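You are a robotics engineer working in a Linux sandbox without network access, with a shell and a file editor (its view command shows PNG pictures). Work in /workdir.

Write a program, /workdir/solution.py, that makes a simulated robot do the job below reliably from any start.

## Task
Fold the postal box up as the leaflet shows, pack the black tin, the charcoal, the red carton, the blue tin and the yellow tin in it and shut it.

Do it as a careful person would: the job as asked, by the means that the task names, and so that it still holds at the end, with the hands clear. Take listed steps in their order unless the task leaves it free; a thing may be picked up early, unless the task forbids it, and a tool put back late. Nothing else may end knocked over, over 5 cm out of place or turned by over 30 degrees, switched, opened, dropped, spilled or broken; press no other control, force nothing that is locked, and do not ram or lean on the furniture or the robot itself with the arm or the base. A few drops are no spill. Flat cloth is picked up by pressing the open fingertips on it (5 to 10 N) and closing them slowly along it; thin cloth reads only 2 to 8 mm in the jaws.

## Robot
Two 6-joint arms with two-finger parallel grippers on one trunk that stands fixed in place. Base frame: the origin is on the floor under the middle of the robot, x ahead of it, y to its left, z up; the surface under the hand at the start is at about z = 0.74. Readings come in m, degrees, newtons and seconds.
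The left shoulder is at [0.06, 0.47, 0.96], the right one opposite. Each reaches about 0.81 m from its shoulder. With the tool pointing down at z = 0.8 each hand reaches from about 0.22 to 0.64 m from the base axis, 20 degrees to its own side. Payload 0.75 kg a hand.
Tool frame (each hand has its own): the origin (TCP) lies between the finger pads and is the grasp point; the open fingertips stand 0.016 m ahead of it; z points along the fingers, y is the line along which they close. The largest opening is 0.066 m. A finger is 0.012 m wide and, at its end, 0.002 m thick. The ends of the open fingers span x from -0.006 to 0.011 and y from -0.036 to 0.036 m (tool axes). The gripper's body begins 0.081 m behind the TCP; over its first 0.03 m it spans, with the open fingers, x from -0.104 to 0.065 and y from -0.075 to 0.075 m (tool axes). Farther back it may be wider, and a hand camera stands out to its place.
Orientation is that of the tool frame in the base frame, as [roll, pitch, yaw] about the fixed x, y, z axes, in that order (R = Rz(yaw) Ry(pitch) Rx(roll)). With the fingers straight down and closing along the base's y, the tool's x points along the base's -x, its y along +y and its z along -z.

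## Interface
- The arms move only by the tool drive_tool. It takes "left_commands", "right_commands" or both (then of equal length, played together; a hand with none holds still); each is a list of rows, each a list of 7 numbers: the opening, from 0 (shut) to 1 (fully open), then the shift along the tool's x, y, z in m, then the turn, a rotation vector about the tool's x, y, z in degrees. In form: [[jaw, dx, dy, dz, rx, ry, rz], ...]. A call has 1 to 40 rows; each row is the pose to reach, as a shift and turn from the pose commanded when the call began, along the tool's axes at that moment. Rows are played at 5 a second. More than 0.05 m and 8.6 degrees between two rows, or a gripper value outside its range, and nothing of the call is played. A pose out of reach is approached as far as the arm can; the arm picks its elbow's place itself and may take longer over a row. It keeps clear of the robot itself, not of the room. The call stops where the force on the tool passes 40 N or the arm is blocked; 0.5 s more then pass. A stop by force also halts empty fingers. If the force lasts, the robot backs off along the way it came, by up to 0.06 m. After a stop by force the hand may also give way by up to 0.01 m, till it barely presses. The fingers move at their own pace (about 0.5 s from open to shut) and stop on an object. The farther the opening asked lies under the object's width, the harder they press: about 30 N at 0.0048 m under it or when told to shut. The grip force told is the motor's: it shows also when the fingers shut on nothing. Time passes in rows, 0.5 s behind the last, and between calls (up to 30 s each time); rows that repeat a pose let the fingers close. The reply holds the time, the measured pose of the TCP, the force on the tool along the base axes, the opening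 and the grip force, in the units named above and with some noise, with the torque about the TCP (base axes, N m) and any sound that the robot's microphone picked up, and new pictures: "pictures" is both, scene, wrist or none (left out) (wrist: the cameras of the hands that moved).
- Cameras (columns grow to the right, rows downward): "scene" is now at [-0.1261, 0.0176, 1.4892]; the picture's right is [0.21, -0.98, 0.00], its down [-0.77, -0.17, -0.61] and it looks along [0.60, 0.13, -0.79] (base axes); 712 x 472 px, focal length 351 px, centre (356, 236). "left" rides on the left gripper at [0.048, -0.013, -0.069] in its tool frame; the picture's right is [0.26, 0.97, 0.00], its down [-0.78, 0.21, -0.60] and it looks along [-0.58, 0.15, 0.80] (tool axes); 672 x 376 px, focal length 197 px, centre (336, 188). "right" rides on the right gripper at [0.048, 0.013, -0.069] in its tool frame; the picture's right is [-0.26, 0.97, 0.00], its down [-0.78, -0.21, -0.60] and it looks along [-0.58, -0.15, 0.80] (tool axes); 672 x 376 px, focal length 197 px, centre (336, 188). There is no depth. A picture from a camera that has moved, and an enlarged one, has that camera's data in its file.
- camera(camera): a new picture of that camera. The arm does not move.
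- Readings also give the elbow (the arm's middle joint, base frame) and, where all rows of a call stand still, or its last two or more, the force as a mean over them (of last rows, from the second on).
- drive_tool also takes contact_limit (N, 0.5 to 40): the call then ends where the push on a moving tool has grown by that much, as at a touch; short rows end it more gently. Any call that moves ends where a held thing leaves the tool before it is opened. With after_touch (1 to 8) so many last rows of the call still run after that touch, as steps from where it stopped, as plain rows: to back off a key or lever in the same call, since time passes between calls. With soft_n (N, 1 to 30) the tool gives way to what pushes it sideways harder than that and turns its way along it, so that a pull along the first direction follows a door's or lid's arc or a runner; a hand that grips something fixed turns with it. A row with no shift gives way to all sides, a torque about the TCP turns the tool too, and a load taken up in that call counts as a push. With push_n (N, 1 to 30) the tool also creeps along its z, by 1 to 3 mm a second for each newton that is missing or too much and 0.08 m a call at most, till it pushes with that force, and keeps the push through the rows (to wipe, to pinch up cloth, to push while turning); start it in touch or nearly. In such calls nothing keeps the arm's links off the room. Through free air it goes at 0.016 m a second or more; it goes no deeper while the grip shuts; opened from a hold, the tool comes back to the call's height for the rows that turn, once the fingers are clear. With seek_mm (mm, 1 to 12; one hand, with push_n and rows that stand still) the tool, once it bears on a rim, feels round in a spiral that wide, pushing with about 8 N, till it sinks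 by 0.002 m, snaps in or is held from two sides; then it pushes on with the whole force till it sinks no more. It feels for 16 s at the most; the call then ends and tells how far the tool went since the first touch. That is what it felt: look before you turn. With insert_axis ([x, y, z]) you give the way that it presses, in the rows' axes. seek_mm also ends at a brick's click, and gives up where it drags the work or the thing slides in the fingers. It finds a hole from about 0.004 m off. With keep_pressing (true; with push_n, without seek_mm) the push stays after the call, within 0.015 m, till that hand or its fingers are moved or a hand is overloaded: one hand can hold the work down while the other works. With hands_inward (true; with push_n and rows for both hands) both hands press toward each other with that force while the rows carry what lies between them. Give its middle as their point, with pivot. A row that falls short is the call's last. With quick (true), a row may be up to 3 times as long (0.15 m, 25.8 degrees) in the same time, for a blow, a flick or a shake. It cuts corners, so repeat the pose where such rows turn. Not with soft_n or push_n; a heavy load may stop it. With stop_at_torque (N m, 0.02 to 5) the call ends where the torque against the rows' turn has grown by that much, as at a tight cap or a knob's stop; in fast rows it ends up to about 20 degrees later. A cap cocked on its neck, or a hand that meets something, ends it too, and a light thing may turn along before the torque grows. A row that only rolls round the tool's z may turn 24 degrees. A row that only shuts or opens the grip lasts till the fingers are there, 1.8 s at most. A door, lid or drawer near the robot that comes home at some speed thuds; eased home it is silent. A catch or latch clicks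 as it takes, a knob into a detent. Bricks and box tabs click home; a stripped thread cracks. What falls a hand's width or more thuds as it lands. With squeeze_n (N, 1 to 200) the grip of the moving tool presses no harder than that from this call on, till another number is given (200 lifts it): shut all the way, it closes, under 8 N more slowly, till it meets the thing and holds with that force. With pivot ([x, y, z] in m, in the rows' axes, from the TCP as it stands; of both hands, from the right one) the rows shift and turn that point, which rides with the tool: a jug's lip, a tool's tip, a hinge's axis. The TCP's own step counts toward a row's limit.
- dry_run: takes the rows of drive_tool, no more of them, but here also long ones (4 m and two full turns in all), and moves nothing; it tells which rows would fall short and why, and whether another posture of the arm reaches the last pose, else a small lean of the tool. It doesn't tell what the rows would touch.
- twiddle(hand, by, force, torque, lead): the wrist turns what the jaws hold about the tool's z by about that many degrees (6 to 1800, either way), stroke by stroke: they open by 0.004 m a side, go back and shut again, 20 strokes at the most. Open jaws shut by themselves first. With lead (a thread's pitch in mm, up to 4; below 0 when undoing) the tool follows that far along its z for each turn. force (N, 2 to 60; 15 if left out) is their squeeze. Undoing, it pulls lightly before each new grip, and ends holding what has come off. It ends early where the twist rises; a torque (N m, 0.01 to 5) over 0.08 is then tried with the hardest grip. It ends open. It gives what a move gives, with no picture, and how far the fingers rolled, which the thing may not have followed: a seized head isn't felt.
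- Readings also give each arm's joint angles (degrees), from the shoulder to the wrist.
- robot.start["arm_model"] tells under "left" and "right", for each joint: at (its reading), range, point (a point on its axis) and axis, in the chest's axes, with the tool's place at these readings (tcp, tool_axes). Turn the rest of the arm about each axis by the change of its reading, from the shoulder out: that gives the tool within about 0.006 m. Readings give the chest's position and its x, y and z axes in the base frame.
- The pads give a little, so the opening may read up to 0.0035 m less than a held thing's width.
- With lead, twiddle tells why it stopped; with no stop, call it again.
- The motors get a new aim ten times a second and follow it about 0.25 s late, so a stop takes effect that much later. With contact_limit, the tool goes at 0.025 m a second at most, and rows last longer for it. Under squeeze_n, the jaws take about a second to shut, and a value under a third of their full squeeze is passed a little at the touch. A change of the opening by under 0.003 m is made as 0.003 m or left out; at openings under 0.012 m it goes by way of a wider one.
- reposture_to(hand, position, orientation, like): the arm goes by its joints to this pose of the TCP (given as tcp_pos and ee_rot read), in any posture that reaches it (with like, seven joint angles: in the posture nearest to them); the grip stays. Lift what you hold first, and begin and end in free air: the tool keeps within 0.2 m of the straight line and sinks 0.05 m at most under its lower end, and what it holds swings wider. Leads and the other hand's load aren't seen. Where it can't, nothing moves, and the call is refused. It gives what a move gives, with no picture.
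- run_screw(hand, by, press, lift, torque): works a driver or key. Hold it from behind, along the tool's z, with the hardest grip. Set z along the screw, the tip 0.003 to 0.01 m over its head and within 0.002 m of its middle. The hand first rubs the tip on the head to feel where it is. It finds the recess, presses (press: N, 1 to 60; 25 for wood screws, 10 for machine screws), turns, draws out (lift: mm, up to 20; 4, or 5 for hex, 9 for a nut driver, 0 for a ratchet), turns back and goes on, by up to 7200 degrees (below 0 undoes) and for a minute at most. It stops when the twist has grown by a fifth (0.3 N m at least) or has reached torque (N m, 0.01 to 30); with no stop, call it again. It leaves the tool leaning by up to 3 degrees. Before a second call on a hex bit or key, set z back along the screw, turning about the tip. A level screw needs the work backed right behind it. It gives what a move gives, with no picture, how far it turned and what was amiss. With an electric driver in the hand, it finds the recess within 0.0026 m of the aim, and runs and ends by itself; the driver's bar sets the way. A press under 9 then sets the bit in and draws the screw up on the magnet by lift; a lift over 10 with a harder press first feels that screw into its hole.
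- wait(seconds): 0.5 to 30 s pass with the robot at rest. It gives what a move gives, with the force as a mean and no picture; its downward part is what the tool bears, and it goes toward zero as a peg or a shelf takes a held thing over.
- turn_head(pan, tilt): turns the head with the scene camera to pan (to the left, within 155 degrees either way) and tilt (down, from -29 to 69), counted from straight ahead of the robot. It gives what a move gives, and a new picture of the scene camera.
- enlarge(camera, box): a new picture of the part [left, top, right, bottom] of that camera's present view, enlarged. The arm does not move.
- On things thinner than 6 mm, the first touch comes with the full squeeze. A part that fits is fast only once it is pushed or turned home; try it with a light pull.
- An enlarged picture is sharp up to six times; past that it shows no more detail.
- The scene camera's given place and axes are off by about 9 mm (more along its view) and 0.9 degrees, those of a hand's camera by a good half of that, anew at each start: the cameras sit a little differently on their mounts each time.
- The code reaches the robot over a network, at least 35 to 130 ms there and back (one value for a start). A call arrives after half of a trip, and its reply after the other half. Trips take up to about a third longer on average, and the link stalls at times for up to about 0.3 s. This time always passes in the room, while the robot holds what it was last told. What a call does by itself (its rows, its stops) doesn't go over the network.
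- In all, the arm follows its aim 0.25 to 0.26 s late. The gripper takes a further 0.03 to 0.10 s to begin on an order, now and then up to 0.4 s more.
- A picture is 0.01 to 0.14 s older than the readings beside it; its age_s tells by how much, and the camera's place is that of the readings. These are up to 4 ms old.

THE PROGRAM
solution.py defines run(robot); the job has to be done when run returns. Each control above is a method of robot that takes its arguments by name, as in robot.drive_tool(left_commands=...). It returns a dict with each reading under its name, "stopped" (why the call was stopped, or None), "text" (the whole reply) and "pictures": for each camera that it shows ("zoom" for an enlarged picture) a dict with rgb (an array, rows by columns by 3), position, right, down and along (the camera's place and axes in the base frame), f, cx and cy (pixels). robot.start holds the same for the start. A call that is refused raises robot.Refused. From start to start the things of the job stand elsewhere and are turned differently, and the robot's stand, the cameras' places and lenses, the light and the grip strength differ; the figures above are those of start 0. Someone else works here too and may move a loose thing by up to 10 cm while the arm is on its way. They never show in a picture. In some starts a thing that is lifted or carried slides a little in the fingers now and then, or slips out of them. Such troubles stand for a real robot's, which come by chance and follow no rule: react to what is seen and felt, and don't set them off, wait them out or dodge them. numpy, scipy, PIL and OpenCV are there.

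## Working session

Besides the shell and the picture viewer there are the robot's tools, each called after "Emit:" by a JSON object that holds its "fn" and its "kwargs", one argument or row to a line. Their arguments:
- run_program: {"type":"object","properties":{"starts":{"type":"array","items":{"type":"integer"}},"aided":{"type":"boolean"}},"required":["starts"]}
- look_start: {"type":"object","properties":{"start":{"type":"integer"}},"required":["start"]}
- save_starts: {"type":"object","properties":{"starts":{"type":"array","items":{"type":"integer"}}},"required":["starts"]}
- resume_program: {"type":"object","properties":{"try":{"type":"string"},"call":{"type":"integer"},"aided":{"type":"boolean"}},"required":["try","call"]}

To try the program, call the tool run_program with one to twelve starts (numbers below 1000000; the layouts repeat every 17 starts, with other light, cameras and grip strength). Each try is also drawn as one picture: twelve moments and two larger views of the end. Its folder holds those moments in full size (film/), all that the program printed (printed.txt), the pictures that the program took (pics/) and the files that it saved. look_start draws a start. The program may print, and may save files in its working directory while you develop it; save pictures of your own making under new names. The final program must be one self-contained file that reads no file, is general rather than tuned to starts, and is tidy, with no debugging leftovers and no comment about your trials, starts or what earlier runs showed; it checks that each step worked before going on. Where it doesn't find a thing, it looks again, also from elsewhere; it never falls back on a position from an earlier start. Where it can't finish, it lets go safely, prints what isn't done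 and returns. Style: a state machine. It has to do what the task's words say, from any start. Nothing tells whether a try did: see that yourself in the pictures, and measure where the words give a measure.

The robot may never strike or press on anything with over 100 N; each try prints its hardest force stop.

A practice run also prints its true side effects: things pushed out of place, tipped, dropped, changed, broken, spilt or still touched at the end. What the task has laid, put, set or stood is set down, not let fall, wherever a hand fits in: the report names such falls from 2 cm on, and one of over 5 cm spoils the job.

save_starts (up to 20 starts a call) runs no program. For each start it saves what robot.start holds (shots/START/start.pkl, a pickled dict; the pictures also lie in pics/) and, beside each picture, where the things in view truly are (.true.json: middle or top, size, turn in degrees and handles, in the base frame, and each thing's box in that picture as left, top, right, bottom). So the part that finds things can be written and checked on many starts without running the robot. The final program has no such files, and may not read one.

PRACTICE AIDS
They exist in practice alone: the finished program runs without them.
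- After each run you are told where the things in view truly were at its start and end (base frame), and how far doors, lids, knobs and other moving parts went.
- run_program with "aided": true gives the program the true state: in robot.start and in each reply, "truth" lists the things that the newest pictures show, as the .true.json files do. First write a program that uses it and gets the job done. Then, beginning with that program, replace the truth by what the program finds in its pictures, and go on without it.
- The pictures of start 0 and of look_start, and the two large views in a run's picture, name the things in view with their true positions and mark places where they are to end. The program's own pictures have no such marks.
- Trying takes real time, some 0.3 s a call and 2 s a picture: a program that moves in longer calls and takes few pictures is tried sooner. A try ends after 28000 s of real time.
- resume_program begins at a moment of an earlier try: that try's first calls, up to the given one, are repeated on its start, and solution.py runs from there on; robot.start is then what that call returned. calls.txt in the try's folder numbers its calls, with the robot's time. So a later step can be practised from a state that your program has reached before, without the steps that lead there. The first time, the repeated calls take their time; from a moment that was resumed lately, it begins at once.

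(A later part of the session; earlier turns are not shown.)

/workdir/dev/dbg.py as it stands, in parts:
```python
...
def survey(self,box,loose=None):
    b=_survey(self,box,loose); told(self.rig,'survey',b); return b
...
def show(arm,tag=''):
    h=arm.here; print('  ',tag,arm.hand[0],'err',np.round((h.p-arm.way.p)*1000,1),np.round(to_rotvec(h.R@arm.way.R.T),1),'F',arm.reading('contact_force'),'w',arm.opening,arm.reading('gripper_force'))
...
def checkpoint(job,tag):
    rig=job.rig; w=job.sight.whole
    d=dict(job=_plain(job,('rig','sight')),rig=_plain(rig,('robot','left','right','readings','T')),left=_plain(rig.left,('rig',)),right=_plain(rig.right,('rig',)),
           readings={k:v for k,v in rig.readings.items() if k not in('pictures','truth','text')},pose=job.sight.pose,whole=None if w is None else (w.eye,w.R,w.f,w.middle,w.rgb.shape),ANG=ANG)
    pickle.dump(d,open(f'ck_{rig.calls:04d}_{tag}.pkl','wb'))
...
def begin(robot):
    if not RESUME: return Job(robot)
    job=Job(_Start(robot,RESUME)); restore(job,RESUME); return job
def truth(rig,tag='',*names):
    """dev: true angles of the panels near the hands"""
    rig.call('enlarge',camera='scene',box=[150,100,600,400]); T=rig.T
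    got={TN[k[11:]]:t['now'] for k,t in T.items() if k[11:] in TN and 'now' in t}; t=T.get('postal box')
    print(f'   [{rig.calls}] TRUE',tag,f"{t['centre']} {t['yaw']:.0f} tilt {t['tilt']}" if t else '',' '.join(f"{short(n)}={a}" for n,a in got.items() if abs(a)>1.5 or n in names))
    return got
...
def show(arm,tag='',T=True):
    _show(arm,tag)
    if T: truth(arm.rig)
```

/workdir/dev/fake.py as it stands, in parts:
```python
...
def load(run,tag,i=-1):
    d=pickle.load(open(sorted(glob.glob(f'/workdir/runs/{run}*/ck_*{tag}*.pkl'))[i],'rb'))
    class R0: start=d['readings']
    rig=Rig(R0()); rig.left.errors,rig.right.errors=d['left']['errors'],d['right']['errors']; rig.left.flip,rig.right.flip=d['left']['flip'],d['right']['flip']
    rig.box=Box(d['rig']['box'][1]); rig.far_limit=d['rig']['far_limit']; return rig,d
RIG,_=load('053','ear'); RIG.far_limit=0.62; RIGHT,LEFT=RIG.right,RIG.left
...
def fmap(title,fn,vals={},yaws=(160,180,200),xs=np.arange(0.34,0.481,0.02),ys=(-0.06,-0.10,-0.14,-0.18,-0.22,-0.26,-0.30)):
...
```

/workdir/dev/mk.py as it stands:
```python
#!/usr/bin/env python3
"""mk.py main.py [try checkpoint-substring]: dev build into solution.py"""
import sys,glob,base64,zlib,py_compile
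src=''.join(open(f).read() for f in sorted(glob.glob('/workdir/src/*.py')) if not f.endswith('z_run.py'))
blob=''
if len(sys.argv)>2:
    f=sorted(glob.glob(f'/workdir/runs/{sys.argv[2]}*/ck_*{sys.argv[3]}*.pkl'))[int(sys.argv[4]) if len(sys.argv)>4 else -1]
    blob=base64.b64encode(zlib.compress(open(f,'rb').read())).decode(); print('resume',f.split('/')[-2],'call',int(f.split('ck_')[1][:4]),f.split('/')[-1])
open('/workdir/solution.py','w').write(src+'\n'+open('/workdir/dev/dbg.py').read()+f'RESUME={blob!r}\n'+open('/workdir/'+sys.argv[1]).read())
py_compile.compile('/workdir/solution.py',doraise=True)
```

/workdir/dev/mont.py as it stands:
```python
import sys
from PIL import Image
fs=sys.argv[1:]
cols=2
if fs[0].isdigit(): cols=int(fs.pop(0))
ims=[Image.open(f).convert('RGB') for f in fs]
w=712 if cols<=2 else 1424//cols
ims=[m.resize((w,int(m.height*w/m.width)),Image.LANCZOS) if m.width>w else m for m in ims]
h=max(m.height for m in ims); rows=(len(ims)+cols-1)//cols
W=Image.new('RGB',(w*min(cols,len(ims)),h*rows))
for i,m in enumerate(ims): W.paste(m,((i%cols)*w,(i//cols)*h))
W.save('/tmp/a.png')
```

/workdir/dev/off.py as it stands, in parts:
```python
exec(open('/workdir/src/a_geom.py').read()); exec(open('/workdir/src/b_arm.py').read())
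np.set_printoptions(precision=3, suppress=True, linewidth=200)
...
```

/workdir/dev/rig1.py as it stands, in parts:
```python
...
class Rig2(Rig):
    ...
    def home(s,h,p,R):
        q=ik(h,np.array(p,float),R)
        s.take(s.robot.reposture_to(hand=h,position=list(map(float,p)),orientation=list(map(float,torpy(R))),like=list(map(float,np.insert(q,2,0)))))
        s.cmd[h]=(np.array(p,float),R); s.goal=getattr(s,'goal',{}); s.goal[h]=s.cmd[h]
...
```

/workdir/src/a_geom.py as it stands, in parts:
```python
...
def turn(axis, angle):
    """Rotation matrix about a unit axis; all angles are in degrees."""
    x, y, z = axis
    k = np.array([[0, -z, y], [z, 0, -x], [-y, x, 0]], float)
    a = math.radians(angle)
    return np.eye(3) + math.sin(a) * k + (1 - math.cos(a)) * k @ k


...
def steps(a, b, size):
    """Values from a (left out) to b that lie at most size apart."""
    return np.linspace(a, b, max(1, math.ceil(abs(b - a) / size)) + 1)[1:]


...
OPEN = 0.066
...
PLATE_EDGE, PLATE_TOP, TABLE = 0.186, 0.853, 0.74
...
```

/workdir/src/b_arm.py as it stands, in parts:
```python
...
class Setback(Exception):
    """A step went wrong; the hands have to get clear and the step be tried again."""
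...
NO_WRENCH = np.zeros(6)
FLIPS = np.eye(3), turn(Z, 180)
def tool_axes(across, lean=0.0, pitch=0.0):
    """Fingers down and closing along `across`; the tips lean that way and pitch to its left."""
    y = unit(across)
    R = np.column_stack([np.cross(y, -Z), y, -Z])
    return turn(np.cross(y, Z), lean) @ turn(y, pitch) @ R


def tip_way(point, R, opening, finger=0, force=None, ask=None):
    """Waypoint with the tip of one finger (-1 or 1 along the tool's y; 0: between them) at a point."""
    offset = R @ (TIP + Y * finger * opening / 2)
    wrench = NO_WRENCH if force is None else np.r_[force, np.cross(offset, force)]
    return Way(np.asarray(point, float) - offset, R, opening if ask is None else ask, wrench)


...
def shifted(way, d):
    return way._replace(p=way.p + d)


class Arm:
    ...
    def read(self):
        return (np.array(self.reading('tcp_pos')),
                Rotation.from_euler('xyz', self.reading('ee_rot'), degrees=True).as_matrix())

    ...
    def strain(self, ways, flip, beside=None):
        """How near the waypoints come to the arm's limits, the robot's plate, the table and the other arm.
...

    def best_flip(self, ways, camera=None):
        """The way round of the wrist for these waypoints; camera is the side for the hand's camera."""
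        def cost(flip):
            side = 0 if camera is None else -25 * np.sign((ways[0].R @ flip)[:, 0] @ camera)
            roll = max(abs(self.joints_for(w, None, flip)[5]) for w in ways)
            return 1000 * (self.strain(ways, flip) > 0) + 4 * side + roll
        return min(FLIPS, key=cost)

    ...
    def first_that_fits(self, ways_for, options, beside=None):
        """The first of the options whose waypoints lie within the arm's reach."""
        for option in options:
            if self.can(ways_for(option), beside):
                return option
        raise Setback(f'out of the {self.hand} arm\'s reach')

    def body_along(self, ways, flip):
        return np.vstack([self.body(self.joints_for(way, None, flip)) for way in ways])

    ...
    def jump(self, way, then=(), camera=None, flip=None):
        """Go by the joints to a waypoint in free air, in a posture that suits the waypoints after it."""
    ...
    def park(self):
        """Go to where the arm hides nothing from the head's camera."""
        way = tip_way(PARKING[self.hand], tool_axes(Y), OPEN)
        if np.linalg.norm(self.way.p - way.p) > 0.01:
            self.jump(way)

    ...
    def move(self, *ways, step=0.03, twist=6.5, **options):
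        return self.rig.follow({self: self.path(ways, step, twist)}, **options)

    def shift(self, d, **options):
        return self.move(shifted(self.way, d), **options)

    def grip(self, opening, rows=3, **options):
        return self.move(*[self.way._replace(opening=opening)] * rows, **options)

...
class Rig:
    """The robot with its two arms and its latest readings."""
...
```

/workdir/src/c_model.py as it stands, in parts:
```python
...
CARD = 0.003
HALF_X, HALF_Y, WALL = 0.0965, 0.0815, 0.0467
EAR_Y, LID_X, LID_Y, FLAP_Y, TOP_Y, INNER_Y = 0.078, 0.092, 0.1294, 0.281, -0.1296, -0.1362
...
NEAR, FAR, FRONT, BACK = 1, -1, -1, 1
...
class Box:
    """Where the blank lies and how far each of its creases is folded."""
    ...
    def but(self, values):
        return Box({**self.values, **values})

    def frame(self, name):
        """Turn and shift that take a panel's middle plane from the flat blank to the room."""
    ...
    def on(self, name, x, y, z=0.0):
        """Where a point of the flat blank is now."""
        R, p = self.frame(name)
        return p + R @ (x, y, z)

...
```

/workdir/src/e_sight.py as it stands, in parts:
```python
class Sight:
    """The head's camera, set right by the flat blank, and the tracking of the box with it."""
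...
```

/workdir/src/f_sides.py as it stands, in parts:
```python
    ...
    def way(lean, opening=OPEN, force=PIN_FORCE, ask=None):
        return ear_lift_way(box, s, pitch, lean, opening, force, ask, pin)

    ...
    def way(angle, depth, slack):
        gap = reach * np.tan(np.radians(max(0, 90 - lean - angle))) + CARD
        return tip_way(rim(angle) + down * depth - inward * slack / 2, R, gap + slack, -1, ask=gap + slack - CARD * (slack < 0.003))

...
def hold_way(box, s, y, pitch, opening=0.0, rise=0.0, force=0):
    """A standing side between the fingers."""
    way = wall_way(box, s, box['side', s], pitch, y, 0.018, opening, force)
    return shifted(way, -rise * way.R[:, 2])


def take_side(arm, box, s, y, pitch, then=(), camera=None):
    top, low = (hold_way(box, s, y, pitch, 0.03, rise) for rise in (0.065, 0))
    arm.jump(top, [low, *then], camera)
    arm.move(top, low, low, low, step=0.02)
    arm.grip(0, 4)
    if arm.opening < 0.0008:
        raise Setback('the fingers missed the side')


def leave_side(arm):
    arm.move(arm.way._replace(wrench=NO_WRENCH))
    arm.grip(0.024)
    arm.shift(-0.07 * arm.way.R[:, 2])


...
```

```bash
cd /workdir; cat > src/h_front.py <<'E'


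# ----------------------------------------------------------- the front wall
# The right hand lifts the box by a side so that a finger of the left hand gets under the front strip and sweeps it
# up and over. While that finger holds it down, the right hand straddles the wall and squeezes the tabs home.

STRIP_PATH = [(22, 4, 2), (35, 6, 3), (50, 8, 4), (65, 10, 5), (80, 12, 6), (90, 15, 8), (90, 22, 8), (90, 30, 9),
              (90, 38, 10), (90, 45, 12), (90, 51, 13), (90, 56, 14)]


def rolled(box, front, bend):
    return box.but({'front': front, 'top': bend, 'inner': bend})


def sweep_ways(box, heading):
    """The lower fingertip on the outside of the inner wall, along STRIP_PATH: front angle, bend and force."""
    R, ways = tool_axes(turn(Z, heading) @ box.y, 47), []
    for front, bend, force in STRIP_PATH:
        strip = rolled(box, front, bend)
        ways.append(tip_way(strip.on('inner', 0.07, INNER_Y - 0.023, -CARD / 2), R,
                            np.interp(bend, (22, 45), (OPEN, 0.03)), -1, force * strip.frame('inner')[0][:, 2]))
    return ways


def sweep_entry(box, first):
    first = first._replace(wrench=NO_WRENCH)
    return [shifted(first, -0.065 * box.y + 0.04 * Z), shifted(first, -0.045 * box.y + 0.004 * Z), first]


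def hoisted(box, share=1.0):
    return box.but({'z': TABLE + 0.047 * share, 'roll': -6.5 * share})


def straddle_way(box, x, pitch, bend, slack=0.0, rise=0.0, force=0):
    """One finger outside the upright front wall, the other's tip on the inner wall."""
    tip = rolled(box, 90, bend).on('inner', x, INNER_Y - 0.033, -CARD / 2)
    gap = (tip - box(0, -HALF_Y - CARD / 2)) @ box.y
    return tip_way(tip + rise * Z, tool_axes(box.y, 0, pitch), gap + max(0, slack), 1, -force * Z, gap + slack)


def straddle_ways(box, x, pitch):
    return [straddle_way(box, x, pitch, 56, 0.012, 0.06), straddle_way(box, x, pitch, 56, 0.006, 0.008),
            straddle_way(box, x, pitch, 60, 0.003, force=12), straddle_way(box, x, pitch, 90)]


def plan_front(rig, box):
    """The left hand's waypoints and flip, and the right hand's hold on the side and its place on the wall."""
    left, right = rig.left, rig.right
    for heading, flip in itertools.product((10, 22, 0), FLIPS):
        ways = sweep_ways(box, heading)
        if left.strain(sweep_entry(box, ways[0]) + ways[::3] + ways[-1:], flip) <= 0:
            try:
                hold = right.first_that_fits(
                    lambda a: [hold_way(box, *a, force=12), hold_way(box, *a, rise=0.065), hold_way(hoisted(box), *a)],
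                    itertools.product([NEAR], (0.02, 0.04), (20, 30, 10)), left.body_along(ways[5::2], flip))
                place = right.first_that_fits(lambda a: straddle_ways(box, *a), itertools.product(
                    (-0.045, -0.065), (0, -8, 8, 16)), left.body_along(ways[-1:], flip))
            except Setback:
                continue
            return ways, flip, hold, place
    raise Setback('no room for both hands at the front wall')


def fold_front(rig):
    left, right, box = rig.left, rig.right, rig.box
    ways, flip, hold, place = plan_front(rig, box)
    print(flip[0, 0], hold, place)
    entry = sweep_entry(box, ways[0])
    left.jump(entry[0], entry[1:] + ways, flip=flip)
    take_side(right, box, *hold, beside=left.body_along(ways[5::2], flip))
    right.move(*[hold_way(hoisted(box, k), *hold) for k in steps(0, 1, 0.2)])
    left.move(*entry, entry[-1], step=0.015)
    show(left, 'under')
    right.move(*[hold_way(hoisted(box, k), *hold, force=12 * (1 - k)) for k in steps(1, 0, 0.125)])
    show(right, 'lowered')
    left.move(*ways[:6], step=0.007)
    show(left, 'upright')
    left.move(*ways[6:], step=0.004)
    show(left, 'over')
    leave_side(right)
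    show(left, 'alone')
    top, low, down, _ = straddle_ways(box, *place)
    right.jump(top, [low, down])
    right.move(top, top, low, low, down, down, step=0.015)
    show(right, 'straddling')
    left.move(left.way._replace(wrench=NO_WRENCH), shifted(left.way._replace(wrench=NO_WRENCH), 0.015 * Z))
    left.shift(0.03 * Z - 0.07 * left.way.R[:, 2])
    show(right, 'taken over')
    right.move(*[straddle_way(box, *place, a, np.interp(a, (60, 75), (0.002, -0.003)), force=np.interp(a, (70, 90), (12, 4)))
                 for a in steps(60, 90, 1.5)])
    show(right, 'down')
    right.grip(0, 10)
    show(right, 'squeezed')
    right.move(right.way._replace(wrench=NO_WRENCH))
    right.grip(0.03)
    show(right, 'opened')
    right.shift(0.07 * Z)
E
python3 - <<'E'
s=open('/workdir/src/f_sides.py').read()
s=s.replace('''def take_side(arm, box, s, y, pitch, then=(), camera=None):''','''def take_side(arm, box, s, y, pitch, then=(), beside=None):''')
s=s.replace("    arm.jump(top, [low, *then], camera)\n    arm.move(top, low, low, low, step=0.02)\n    arm.grip(0, 4)\n    if arm.opening < 0.0008:\n        raise Setback('the fingers missed the side')\n\n\ndef leave","    arm.jump(top, [low, *then], flip=arm.best_flip([top, low, *then], beside=beside))\n    arm.move(top, low, low, low, step=0.02)\n    arm.grip(0, 4)\n    if arm.opening < 0.0008:\n        raise Setback('the fingers missed the side')\n\n\ndef leave")
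open('/workdir/src/f_sides.py','w').write(s)
s=open('/workdir/src/b_arm.py').read()
s=s.replace("def best_flip(self, ways, camera=None):","def best_flip(self, ways, camera=None, beside=None):").replace("1000 * (self.strain(ways, flip) > 0)","1000 * (self.strain(ways, flip, beside) > 0)")
open('/workdir/src/b_arm.py','w').write(s)
exec(open('/workdir/dev/fake.py').read())
b=Box({'x':.37,'y':-.19,'yaw':180,**EARS}); print(hoisted(b)(0,-.18),hoisted(b)(0,.32), -straddle_way(b,0,10,60).R[:,2])
fmap('front',lambda b: plan_front(RIG,b),EARS)
print(plan_front(RIG,b)[1:])
E
cat > dev/m4.py <<'E'
class Job:
    def __init__(self,robot): self.rig=Rig(robot); self.sight=Sight(self.rig); self.n=0
def look(job,tag,exp={},loose={}):
    truth(job.rig,tag); job.rig.right.park(); job.rig.left.park(); job.sight.survey(job.rig.box.but(exp),loose); job.n+=1; checkpoint(job,tag)
def run(robot):
    job=begin(robot); rig,sight=job.rig,job.sight
    fold_front(rig); look(job,'front',{'front':90,'top':90,'inner':90},{})
E
dev/mk.py dev/m4.py 054_start3 ears
```

```text
[ 0.37  -0.011  0.807] [ 0.37  -0.508  0.751] [-0.174  0.     0.985]
front  x= [0.34 0.36 0.38 0.4  0.42 0.44 0.46 0.48] (160, 180, 200)
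  y=-0.06 --------   --------   --------
  y=-0.10 --------   --------   --------
  y=-0.14 --------   --------   --------
  y=-0.18 --------   --------   --------
  y=-0.22 --------   --------   --------
  y=-0.26 --------   --------   --------
  y=-0.30 --------   --------   --------
  42 ms each
resume 054_start3 call 281 ck_0281_ears.pklTraceback (most recent call last):
  File "<stdin>", line 11, in <module>
  File "<string>", line 61, in plan_front
Setback: no room for both hands at the front wall
```

```bash
cd /workdir; python3 - <<'E'
exec(open('/workdir/dev/fake.py').read())
b=Box({'x':.37,'y':-.19,'yaw':180,**EARS})
def dist(arm,ws,g,B): return int(1000*cdist(arm.body_along(ws,g),B).min())
for h in (0,10,22):
  for f in FLIPS:
    ws=sweep_ways(b,h); print(h,f[0,0],'cam',(ws[0].R@f)[:,0]@b.R,round(LEFT.strain(sweep_entry(b,ws[0])+ws,f)))
    B=LEFT.body_along(ws[5::2],f); print('   hold',{a:[(dist(RIGHT,[hold_way(b,1,*a)],g,B)) for g in FLIPS] for a in itertools.product((.02,.04,.055),(20,30,40))})
    B=LEFT.body_along(ws[-1:],f); print('   strad',{a:[(dist(RIGHT,straddle_ways(b,*a)[:3],g,B)) for g in FLIPS] for a in itertools.product((-.045,-.07),(0,-8,-16))})
print([[round(RIGHT.strain([hold_way(b,1,.04,p,force=12),hold_way(hoisted(b),1,.04,p)],g)) for g in FLIPS] for p in (20,30,40)],[[round(RIGHT.strain(straddle_ways(b,-.06,p),g)) for g in FLIPS] for p in (0,-8,-16)])
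E
```

```text
0 1.0 cam [-1.  0.  0.] 2
   hold {(0.02, 20): [20, 6], (0.02, 30): [32, 14], (0.02, 40): [47, 38], (0.04, 20): [36, 8], (0.04, 30): [51, 31], (0.04, 40): [66, 55], (0.055, 20): [50, 20], (0.055, 30): [65, 44], (0.055, 40): [81, 69]}
   strad {(-0.045, 0): [12, 10], (-0.045, -8): [11, 20], (-0.045, -16): [23, 28], (-0.07, 0): [18, 27], (-0.07, -8): [24, 37], (-0.07, -16): [29, 51]}
0 -1.0 cam [1. 0. 0.] -16
   hold {(0.02, 20): [24, 2], (0.02, 30): [35, 16], (0.02, 40): [49, 39], (0.04, 20): [38, 12], (0.04, 30): [52, 32], (0.04, 40): [68, 56], (0.055, 20): [52, 21], (0.055, 30): [67, 45], (0.055, 40): [82, 70]}
   strad {(-0.045, 0): [11, 12], (-0.045, -8): [9, 8], (-0.045, -16): [8, 11], (-0.07, 0): [13, 17], (-0.07, -8): [21, 15], (-0.07, -16): [29, 11]}
10 1.0 cam [-0.985 -0.174  0.   ] 3
   hold {(0.02, 20): [26, 5], (0.02, 30): [37, 16], (0.02, 40): [50, 38], (0.04, 20): [40, 11], (0.04, 30): [54, 31], (0.04, 40): [69, 54], (0.055, 20): [53, 20], (0.055, 30): [68, 44], (0.055, 40): [83, 68]}
   strad {(-0.045, 0): [14, 17], (-0.045, -8): [13, 28], (-0.045, -16): [27, 39], (-0.07, 0): [17, 35], (-0.07, -8): [25, 50], (-0.07, -16): [36, 63]}
10 -1.0 cam [0.985 0.174 0.   ] -17
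   hold {(0.02, 20): [31, 3], (0.02, 30): [40, 20], (0.02, 40): [53, 40], (0.04, 20): [44, 16], (0.04, 30): [57, 34], (0.04, 40): [71, 56], (0.055, 20): [56, 23], (0.055, 30): [70, 46], (0.055, 40): [85, 70]}
   strad {(-0.045, 0): [8, 9], (-0.045, -8): [11, 15], (-0.045, -16): [15, 20], (-0.07, 0): [15, 26], (-0.07, -8): [27, 29], (-0.07, -16): [39, 31]}
22 1.0 cam [-0.927 -0.375  0.   ] 5
   hold {(0.02, 20): [30, 6], (0.02, 30): [44, 17], (0.02, 40): [56, 38], (0.04, 20): [47, 12], (0.04, 30): [60, 33], (0.04, 40): [74, 55], (0.055, 20): [59, 23], (0.055, 30): [73, 45], (0.055, 40): [87, 69]}
   strad {(-0.045, 0): [17, 28], (-0.045, -8): [16, 40], (-0.045, -16): [26, 51], (-0.07, 0): [16, 47], (-0.07, -8): [29, 61], (-0.07, -16): [46, 75]}
22 -1.0 cam [0.927 0.375 0.   ] -18
   hold {(0.02, 20): [34, 6], (0.02, 30): [48, 19], (0.02, 40): [60, 40], (0.04, 20): [51, 14], (0.04, 30): [64, 37], (0.04, 40): [77, 59], (0.055, 20): [63, 28], (0.055, 30): [76, 48], (0.055, 40): [91, 72]}
   strad {(-0.045, 0): [3, 5], (-0.045, -8): [13, 17], (-0.045, -16): [22, 30], (-0.07, 0): [18, 30], (-0.07, -8): [29, 42], (-0.07, -16): [41, 54]}
[[-4, -4], [-5, -4], [-3, 3]] [[-22, -21], [-17, -16], [-11, -10]]
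```

```bash
cd /workdir; python3 - <<'E'
s=open('/workdir/src/h_front.py').read()
s=s.replace("itertools.product((10, 22, 0), FLIPS)","itertools.product((22, 34, 10), FLIPS)").replace("(0.02, 0.04), (20, 30, 10))","(0.025, 0.04), (20, 30))").replace("(-0.045, -0.065), (0, -8, 8, 16))","[-0.07], (0, -8, -16, 8))")
open('/workdir/src/h_front.py','w').write(s)
exec(open('/workdir/dev/fake.py').read())
fmap('front',lambda b: plan_front(RIG,b),EARS)
rig,d=load('054','ears'); print(plan_front(rig,rig.box)[1:])
E
dev/mk.py dev/m4.py 054_start3 ears
```

```text
front  x= [0.34 0.36 0.38 0.4  0.42 0.44 0.46 0.48] (160, 180, 200)
  y=-0.06 --------   --------   --------
  y=-0.10 --------   --------   --------
  y=-0.14 ---#----   --------   --------
  y=-0.18 --###---   --##----   -----#--
  y=-0.22 --###---   --####--   --------
  y=-0.26 --##----   --#-----   --------
  y=-0.30 --------   --------   --------
  28 ms each
(array([[-1., -0.,  0.],
       [ 0., -1.,  0.],
       [ 0.,  0.,  1.]]), (1, 0.025, 30), (-0.07, -8))
resume 054_start3 call 281 ck_0281_ears.pkl
```

Emit:
{"fn": "resume_program", "kwargs": {
  "try": "054_start3",
  "call": 281,
  "aided": true
}}

```text
start 3: the program crashed; ended at 466 s after 23 calls; force stops 1, the hardest at 40 N; side effects: post box inner is still touched; picture: runs/055_start3/film.png
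truly, at the start (base frame, m): postal box middle [0.441, -0.193, 0.742], turned -150.0 degrees; black tin middle [0.546, 0.134, 0.758], turned -84.0 degrees; postal box inside top [0.442, -0.195, 0.743], turned -150.0 degrees; charcoal middle [0.471, 0.135, 0.758], turned -91.0 degrees; red carton middle [0.406, 0.135, 0.757], turned -98.0 degrees; blue tin middle [0.342, 0.172, 0.758], turned -91.0 degrees; yellow tin middle [0.311, 0.103, 0.758], turned -91.0 degrees; postal box right front ear middle [0.283, -0.162, 0.742], turned to -0.0 degrees (shut 90.0, open 0.0); postal box front wall middle [0.387, -0.102, 0.742], turned to -0.0 degrees (shut 90.0, open 0.0); postal box wall top middle [0.373, -0.079, 0.742], turned to 0.0 degrees (shut 90.0, open 0.0); postal box inner wall middle [0.36, -0.055, 0.742], turned to 0.0 degrees (shut 90.0, open 0.0); order board middle [0.426, 0.135, 0.744], turned -91.0 degrees; postal box right side middle [0.337, -0.255, 0.742], turned to -0.0 degrees (shut 90.0, open 0.0); postal box left front ear middle [0.49, -0.04, 0.742], turned to -0.0 degrees (shut 90.0, open 0.0); top rail middle [0.35, 0.35, 0.746], turned -90.0 degrees; picture ledge middle [0.505, 0.272, 0.748], turned 0.0 degrees
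truly, at the end (base frame, m): postal box middle [0.354, -0.171, 0.743], turned 168.0 degrees; black tin middle [0.546, 0.134, 0.758], turned -84.0 degrees; postal box inside top [0.354, -0.173, 0.744], turned 168.0 degrees; charcoal middle [0.471, 0.135, 0.758], turned -91.0 degrees; red carton middle [0.406, 0.135, 0.757], turned -98.0 degrees; blue tin middle [0.342, 0.172, 0.758], turned -91.0 degrees; yellow tin middle [0.311, 0.103, 0.758], turned -91.0 degrees; postal box wall top middle [0.371, -0.093, 0.79], turned to 97.7 degrees (shut 90.0, open 0.0); postal box inner wall middle [0.366, -0.118, 0.782], turned to 15.6 degrees (shut 90.0, open 0.0); postal box left side middle [0.449, -0.191, 0.766], turned to 90.2 degrees (shut 90.0, open 0.0); postal box right side middle [0.26, -0.151, 0.768], turned to 90.2 degrees (shut 90.0, open 0.0); postal box front wall middle [0.372, -0.09, 0.767], turned to 87.6 degrees (shut 90.0, open 0.0); postal box right back ear middle [0.27, -0.236, 0.768], turned to 83.7 degrees (shut 90.0, open 0.0); postal box left back ear middle [0.406, -0.265, 0.766], turned to 83.0 degrees (shut 90.0, open 0.0); postal box back wall middle [0.332, -0.275, 0.743], turned to 0.0 degrees (shut 90.0, open 0.0); order board middle [0.426, 0.135, 0.744], turned -91.0 degrees
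truly, parts that move: postal box right front ear turns from 90 (shut) to 0 (open) degrees: -0 at the start, -1.2 to 141.8 on the way, 89.5 at the end; postal box front wall turns from 90 (shut) to 0 (open) degrees: -0 at the start, -2.6 to 90.6 on the way, 87.6 at the end; postal box wall top turns from 90 (shut) to 0 (open) degrees: 0 at the start, -0.3 to 97.7 on the way, 97.7 at the end; postal box inner wall turns from 90 (shut) to 0 (open) degrees: 0 at the start, 0 to 15.7 on the way, 15.6 at the end; postal box right side turns from 90 (shut) to 0 (open) degrees: -0 at the start, -0 to 90.2 on the way, 90.2 at the end; postal box left front ear turns from 90 (shut) to 0 (open) degrees: -0 at the start, -0 to 94.9 on the way, 89.5 at the end; postal box lid flap turns from 90 (shut) to 0 (open) degrees: 0.2 at the start, 0.2 to 0.2 on the way, 0.2 at the end; postal box right lid wing turns from 90 (shut) to 0 (open) degrees: 0 at the start, 0 to 0 on the way, 0 at the end
.1
   [288] TRUE  [0.37, -0.192, 0.769] 179 tilt 12 sideN=74.2 earNb=83.7 earNf=83.0 front=2.2 earFf=82.3
   lowered r err [-2.1 -3.1 -1.1] [-0.7 -0.  -0.1] F [-4.3, -5.4, 23.4] w 0.0018 32.5
   [290] TRUE  [0.369, -0.195, 0.741] 179 tilt 0 sideN=86.3 earNb=83.7 inner=6.2 earNf=83.0 top=7.4 front=18.0 earFf=82.3
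   upright l err [-4.1  1.4 -5. ] [ 0.7  0.6 -0.1] F [-4.4, 16.9, 3.6] w 0.0659 0.0
   [292] TRUE  [0.369, -0.195, 0.741] 179 tilt 0 sideN=86.0 earNb=83.7 inner=7.7 earNf=91.5 top=11.0 front=90.6 earFf=91.1
   over l err [-3.1 -0.3  2.8] [-0.   0.2 -0. ] F [-0.5, -5.8, 17.5] w 0.0284 0.0
   [294] TRUE  [0.369, -0.195, 0.741] 179 tilt 0 sideN=87.7 earNf=94.7 earNb=83.7 inner=14.9 top=81.2 front=88.9 earFf=94.9 earFb=83.1
   alone l err [-2.5  1.9 -1.9] [ 0.5 -0.1 -0.4] F [0.0, -2.7, 20.0] w 0.0284 0.1
   [298] TRUE  [0.37, -0.194, 0.741] 178 tilt 0 earNf=91.0 top=96.8 inner=12.3 earNb=83.7 sideN=90.1 front=88.1 earFf=90.9
   straddling r err [-1.3  0.4 -0.2] [-0.1  0.3 -0. ] F [6.1, 4.4, 22.7] w 0.0403 1.3
   [302] TRUE  [0.37, -0.194, 0.742] 178 tilt 0 earFf=89.7 earNf=90.1 top=97.5 inner=13.3 sideN=90.2 sideF=90.2 front=87.8 earNb=83.7 earFb=83.1
   TEXT stopped in row 4 (left hand): the force on the tool passed its limit at 40 N (the readings are from after the stop); the commanded pose is now the measured one
Traceback (most recent call last):
  File "solution.py", line 1345, in run
    fold_front(rig); look(job,'front',{'front':90,'top':90,'inner':90},{})
    ~~~~~~~~~~^^^^^
  File "solution.py", line 1265, in fold_front
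    left.shift(0.03 * Z - 0.07 * left.way.R[:, 2])
    ~~~~~~~~~~^^^^^^^^^^^^^^^^^^^^^^^^^^^^^^^^^^^^
  File "solution.py", line 369, in shift
    return self.move(shifted(self.way, d), **options)
           ~~~~~~~~~^^^^^^^^^^^^^^^^^^^^^^^^^^^^^^^^^
  File "solution.py", line 366, in move
    return self.rig.follow({self: self.path(ways, step, twist)}, **options)
           ~~~~~~~~~~~~~~~^^^^^^^^^^^^^^^^^^^^^^^^^^^^^^^^^^^^^^^^^^^^^^^^^
  File "solution.py", line 444, in follow
    raise Setback(stop or 'a hand fell short of its path')
<run_path>.Setback: stopped in row 4 (left hand): the force on the tool passed its limit at 40 N (the readings are from after the stop); the commanded pose is now the measured one
```

```bash
cd /workdir; head -12 runs/055_start3/printed.txt | cut -c1-200; tail -6 runs/055_start3/calls.txt; python3 - <<'E'
from PIL import Image
im=Image.open('/workdir/runs/055_start3/film.png'); im.crop((0,600,1280,1000)).save('/tmp/b.png')
E
ls runs/055_start3/pics/*.png | tail -3; python3 dev/mont.py 2 $(ls runs/055_start3/pics/*zoom.png | tail -2)
```

```text
-1.0 (1, 0.025, 30) (-0.07, -8)
   under l err [ 0.8  3.6 -4.1] [0.7 0.3 0.2] F [-1.4, 11.3, 6.4] w 0.0659 0.1
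   [288] TRUE  [0.37, -0.192, 0.769] 179 tilt 12 sideN=74.2 earNb=83.7 earNf=83.0 front=2.2 earFf=82.3
   lowered r err [-2.1 -3.1 -1.1] [-0.7 -0.  -0.1] F [-4.3, -5.4, 23.4] w 0.0018 32.5
   [290] TRUE  [0.369, -0.195, 0.741] 179 tilt 0 sideN=86.3 earNb=83.7 inner=6.2 earNf=83.0 top=7.4 front=18.0 earFf=82.3
   upright l err [-4.1  1.4 -5. ] [ 0.7  0.6 -0.1] F [-4.4, 16.9, 3.6] w 0.0659 0.0
   [292] TRUE  [0.369, -0.195, 0.741] 179 tilt 0 sideN=86.0 earNb=83.7 inner=7.7 earNf=91.5 top=11.0 front=90.6 earFf=91.1
   over l err [-3.1 -0.3  2.8] [-0.   0.2 -0. ] F [-0.5, -5.8, 17.5] w 0.0284 0.0
   [294] TRUE  [0.369, -0.195, 0.741] 179 tilt 0 sideN=87.7 earNf=94.7 earNb=83.7 inner=14.9 top=81.2 front=88.9 earFf=94.9 earFb=83.1
   alone l err [-2.5  1.9 -1.9] [ 0.5 -0.1 -0.4] F [0.0, -2.7, 20.0] w 0.0284 0.1
   [298] TRUE  [0.37, -0.194, 0.741] 178 tilt 0 earNf=91.0 top=96.8 inner=12.3 earNb=83.7 sideN=90.1 front=88.1 earFf=90.9
   straddling r err [-1.3  0.4 -0.2] [-0.1  0.3 -0. ] F [6.1, 4.4, 22.7] w 0.0403 1.3
299 459.3 s reposture_to
300 461.8 s reposture_to
301 464.1 s drive_tool
302 464.2 s enlarge
303 465.2 s drive_tool
304 466.4 s drive_tool
runs/055_start3/pics/348_zoom.png
runs/055_start3/pics/352_zoom.png
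runs/055_start3/pics/356_zoom.png
```

View /tmp/b.png

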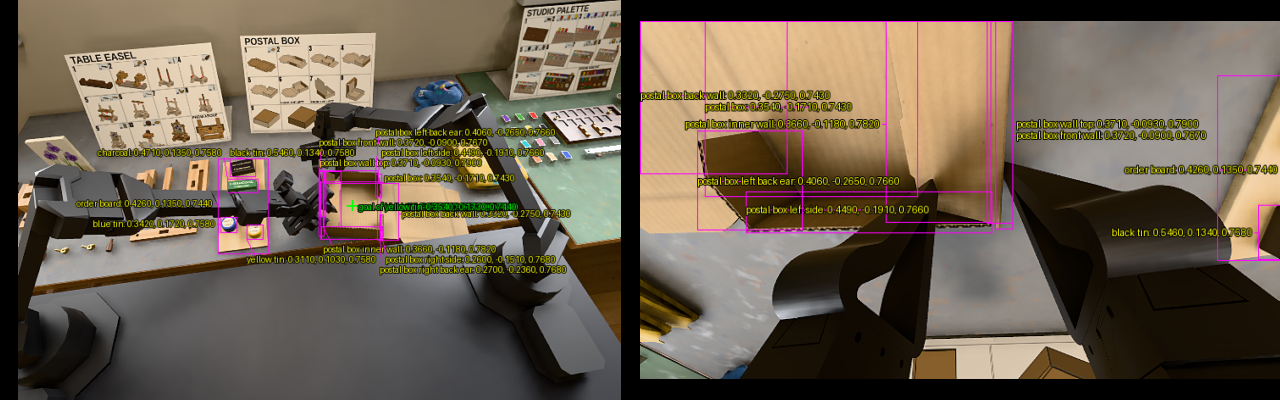

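View /tmp/a.png

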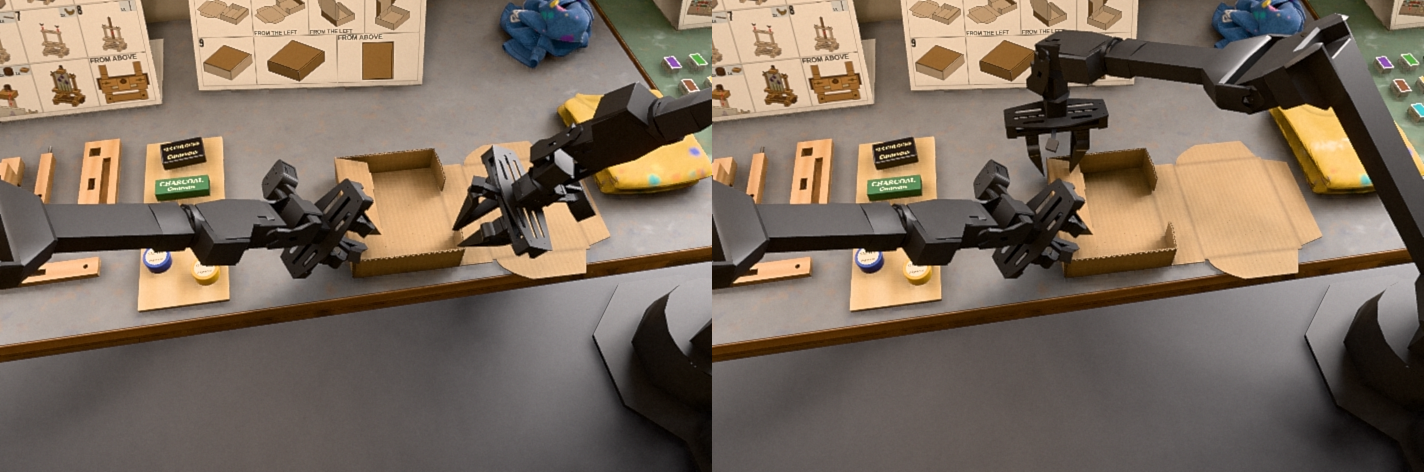

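```bash
cd /workdir && ls && wc -l src/*.py dev/*.py
```

```text
__pycache__
dev
pics
runs
shots
solution.py
src
start0
   121 src/a_geom.py
   332 src/b_arm.py
   157 src/c_model.py
   189 src/d_see.py
   103 src/e_sight.py
   196 src/f_sides.py
    80 src/g_ears.py
    97 src/h_front.py
    48 dev/ba.py
    22 dev/c1.py
    25 dev/camerr.py
    61 dev/dbg.py
    19 dev/e1.py
    43 dev/e10.py
    15 dev/e11.py
    33 dev/e12.py
    30 dev/e13.py
    20 dev/e14.py
    19 dev/e15.py
    33 dev/e16.py
    17 dev/e2.py
    19 dev/e3.py
    25 dev/e4.py
    16 dev/e5.py
    18 dev/e6.py
    20 dev/e7.py
    32 dev/e8.py
    33 dev/e9.py
    24 dev/fake.py
    36 dev/kin.py
    68 dev/lib0.py
     9 dev/m1.py
    15 dev/m2.py
    26 dev/m3.py
     7 dev/m4.py
    15 dev/m5.py
    10 dev/mk.py
    12 dev/mont.py
    11 dev/off.py
    10 dev/ov.py
    21 dev/rect.py
   109 dev/rig1.py
    49 dev/s1.py
     9 dev/s2.py
    25 dev/s3.py
    16 dev/see.py
  2295 total
```

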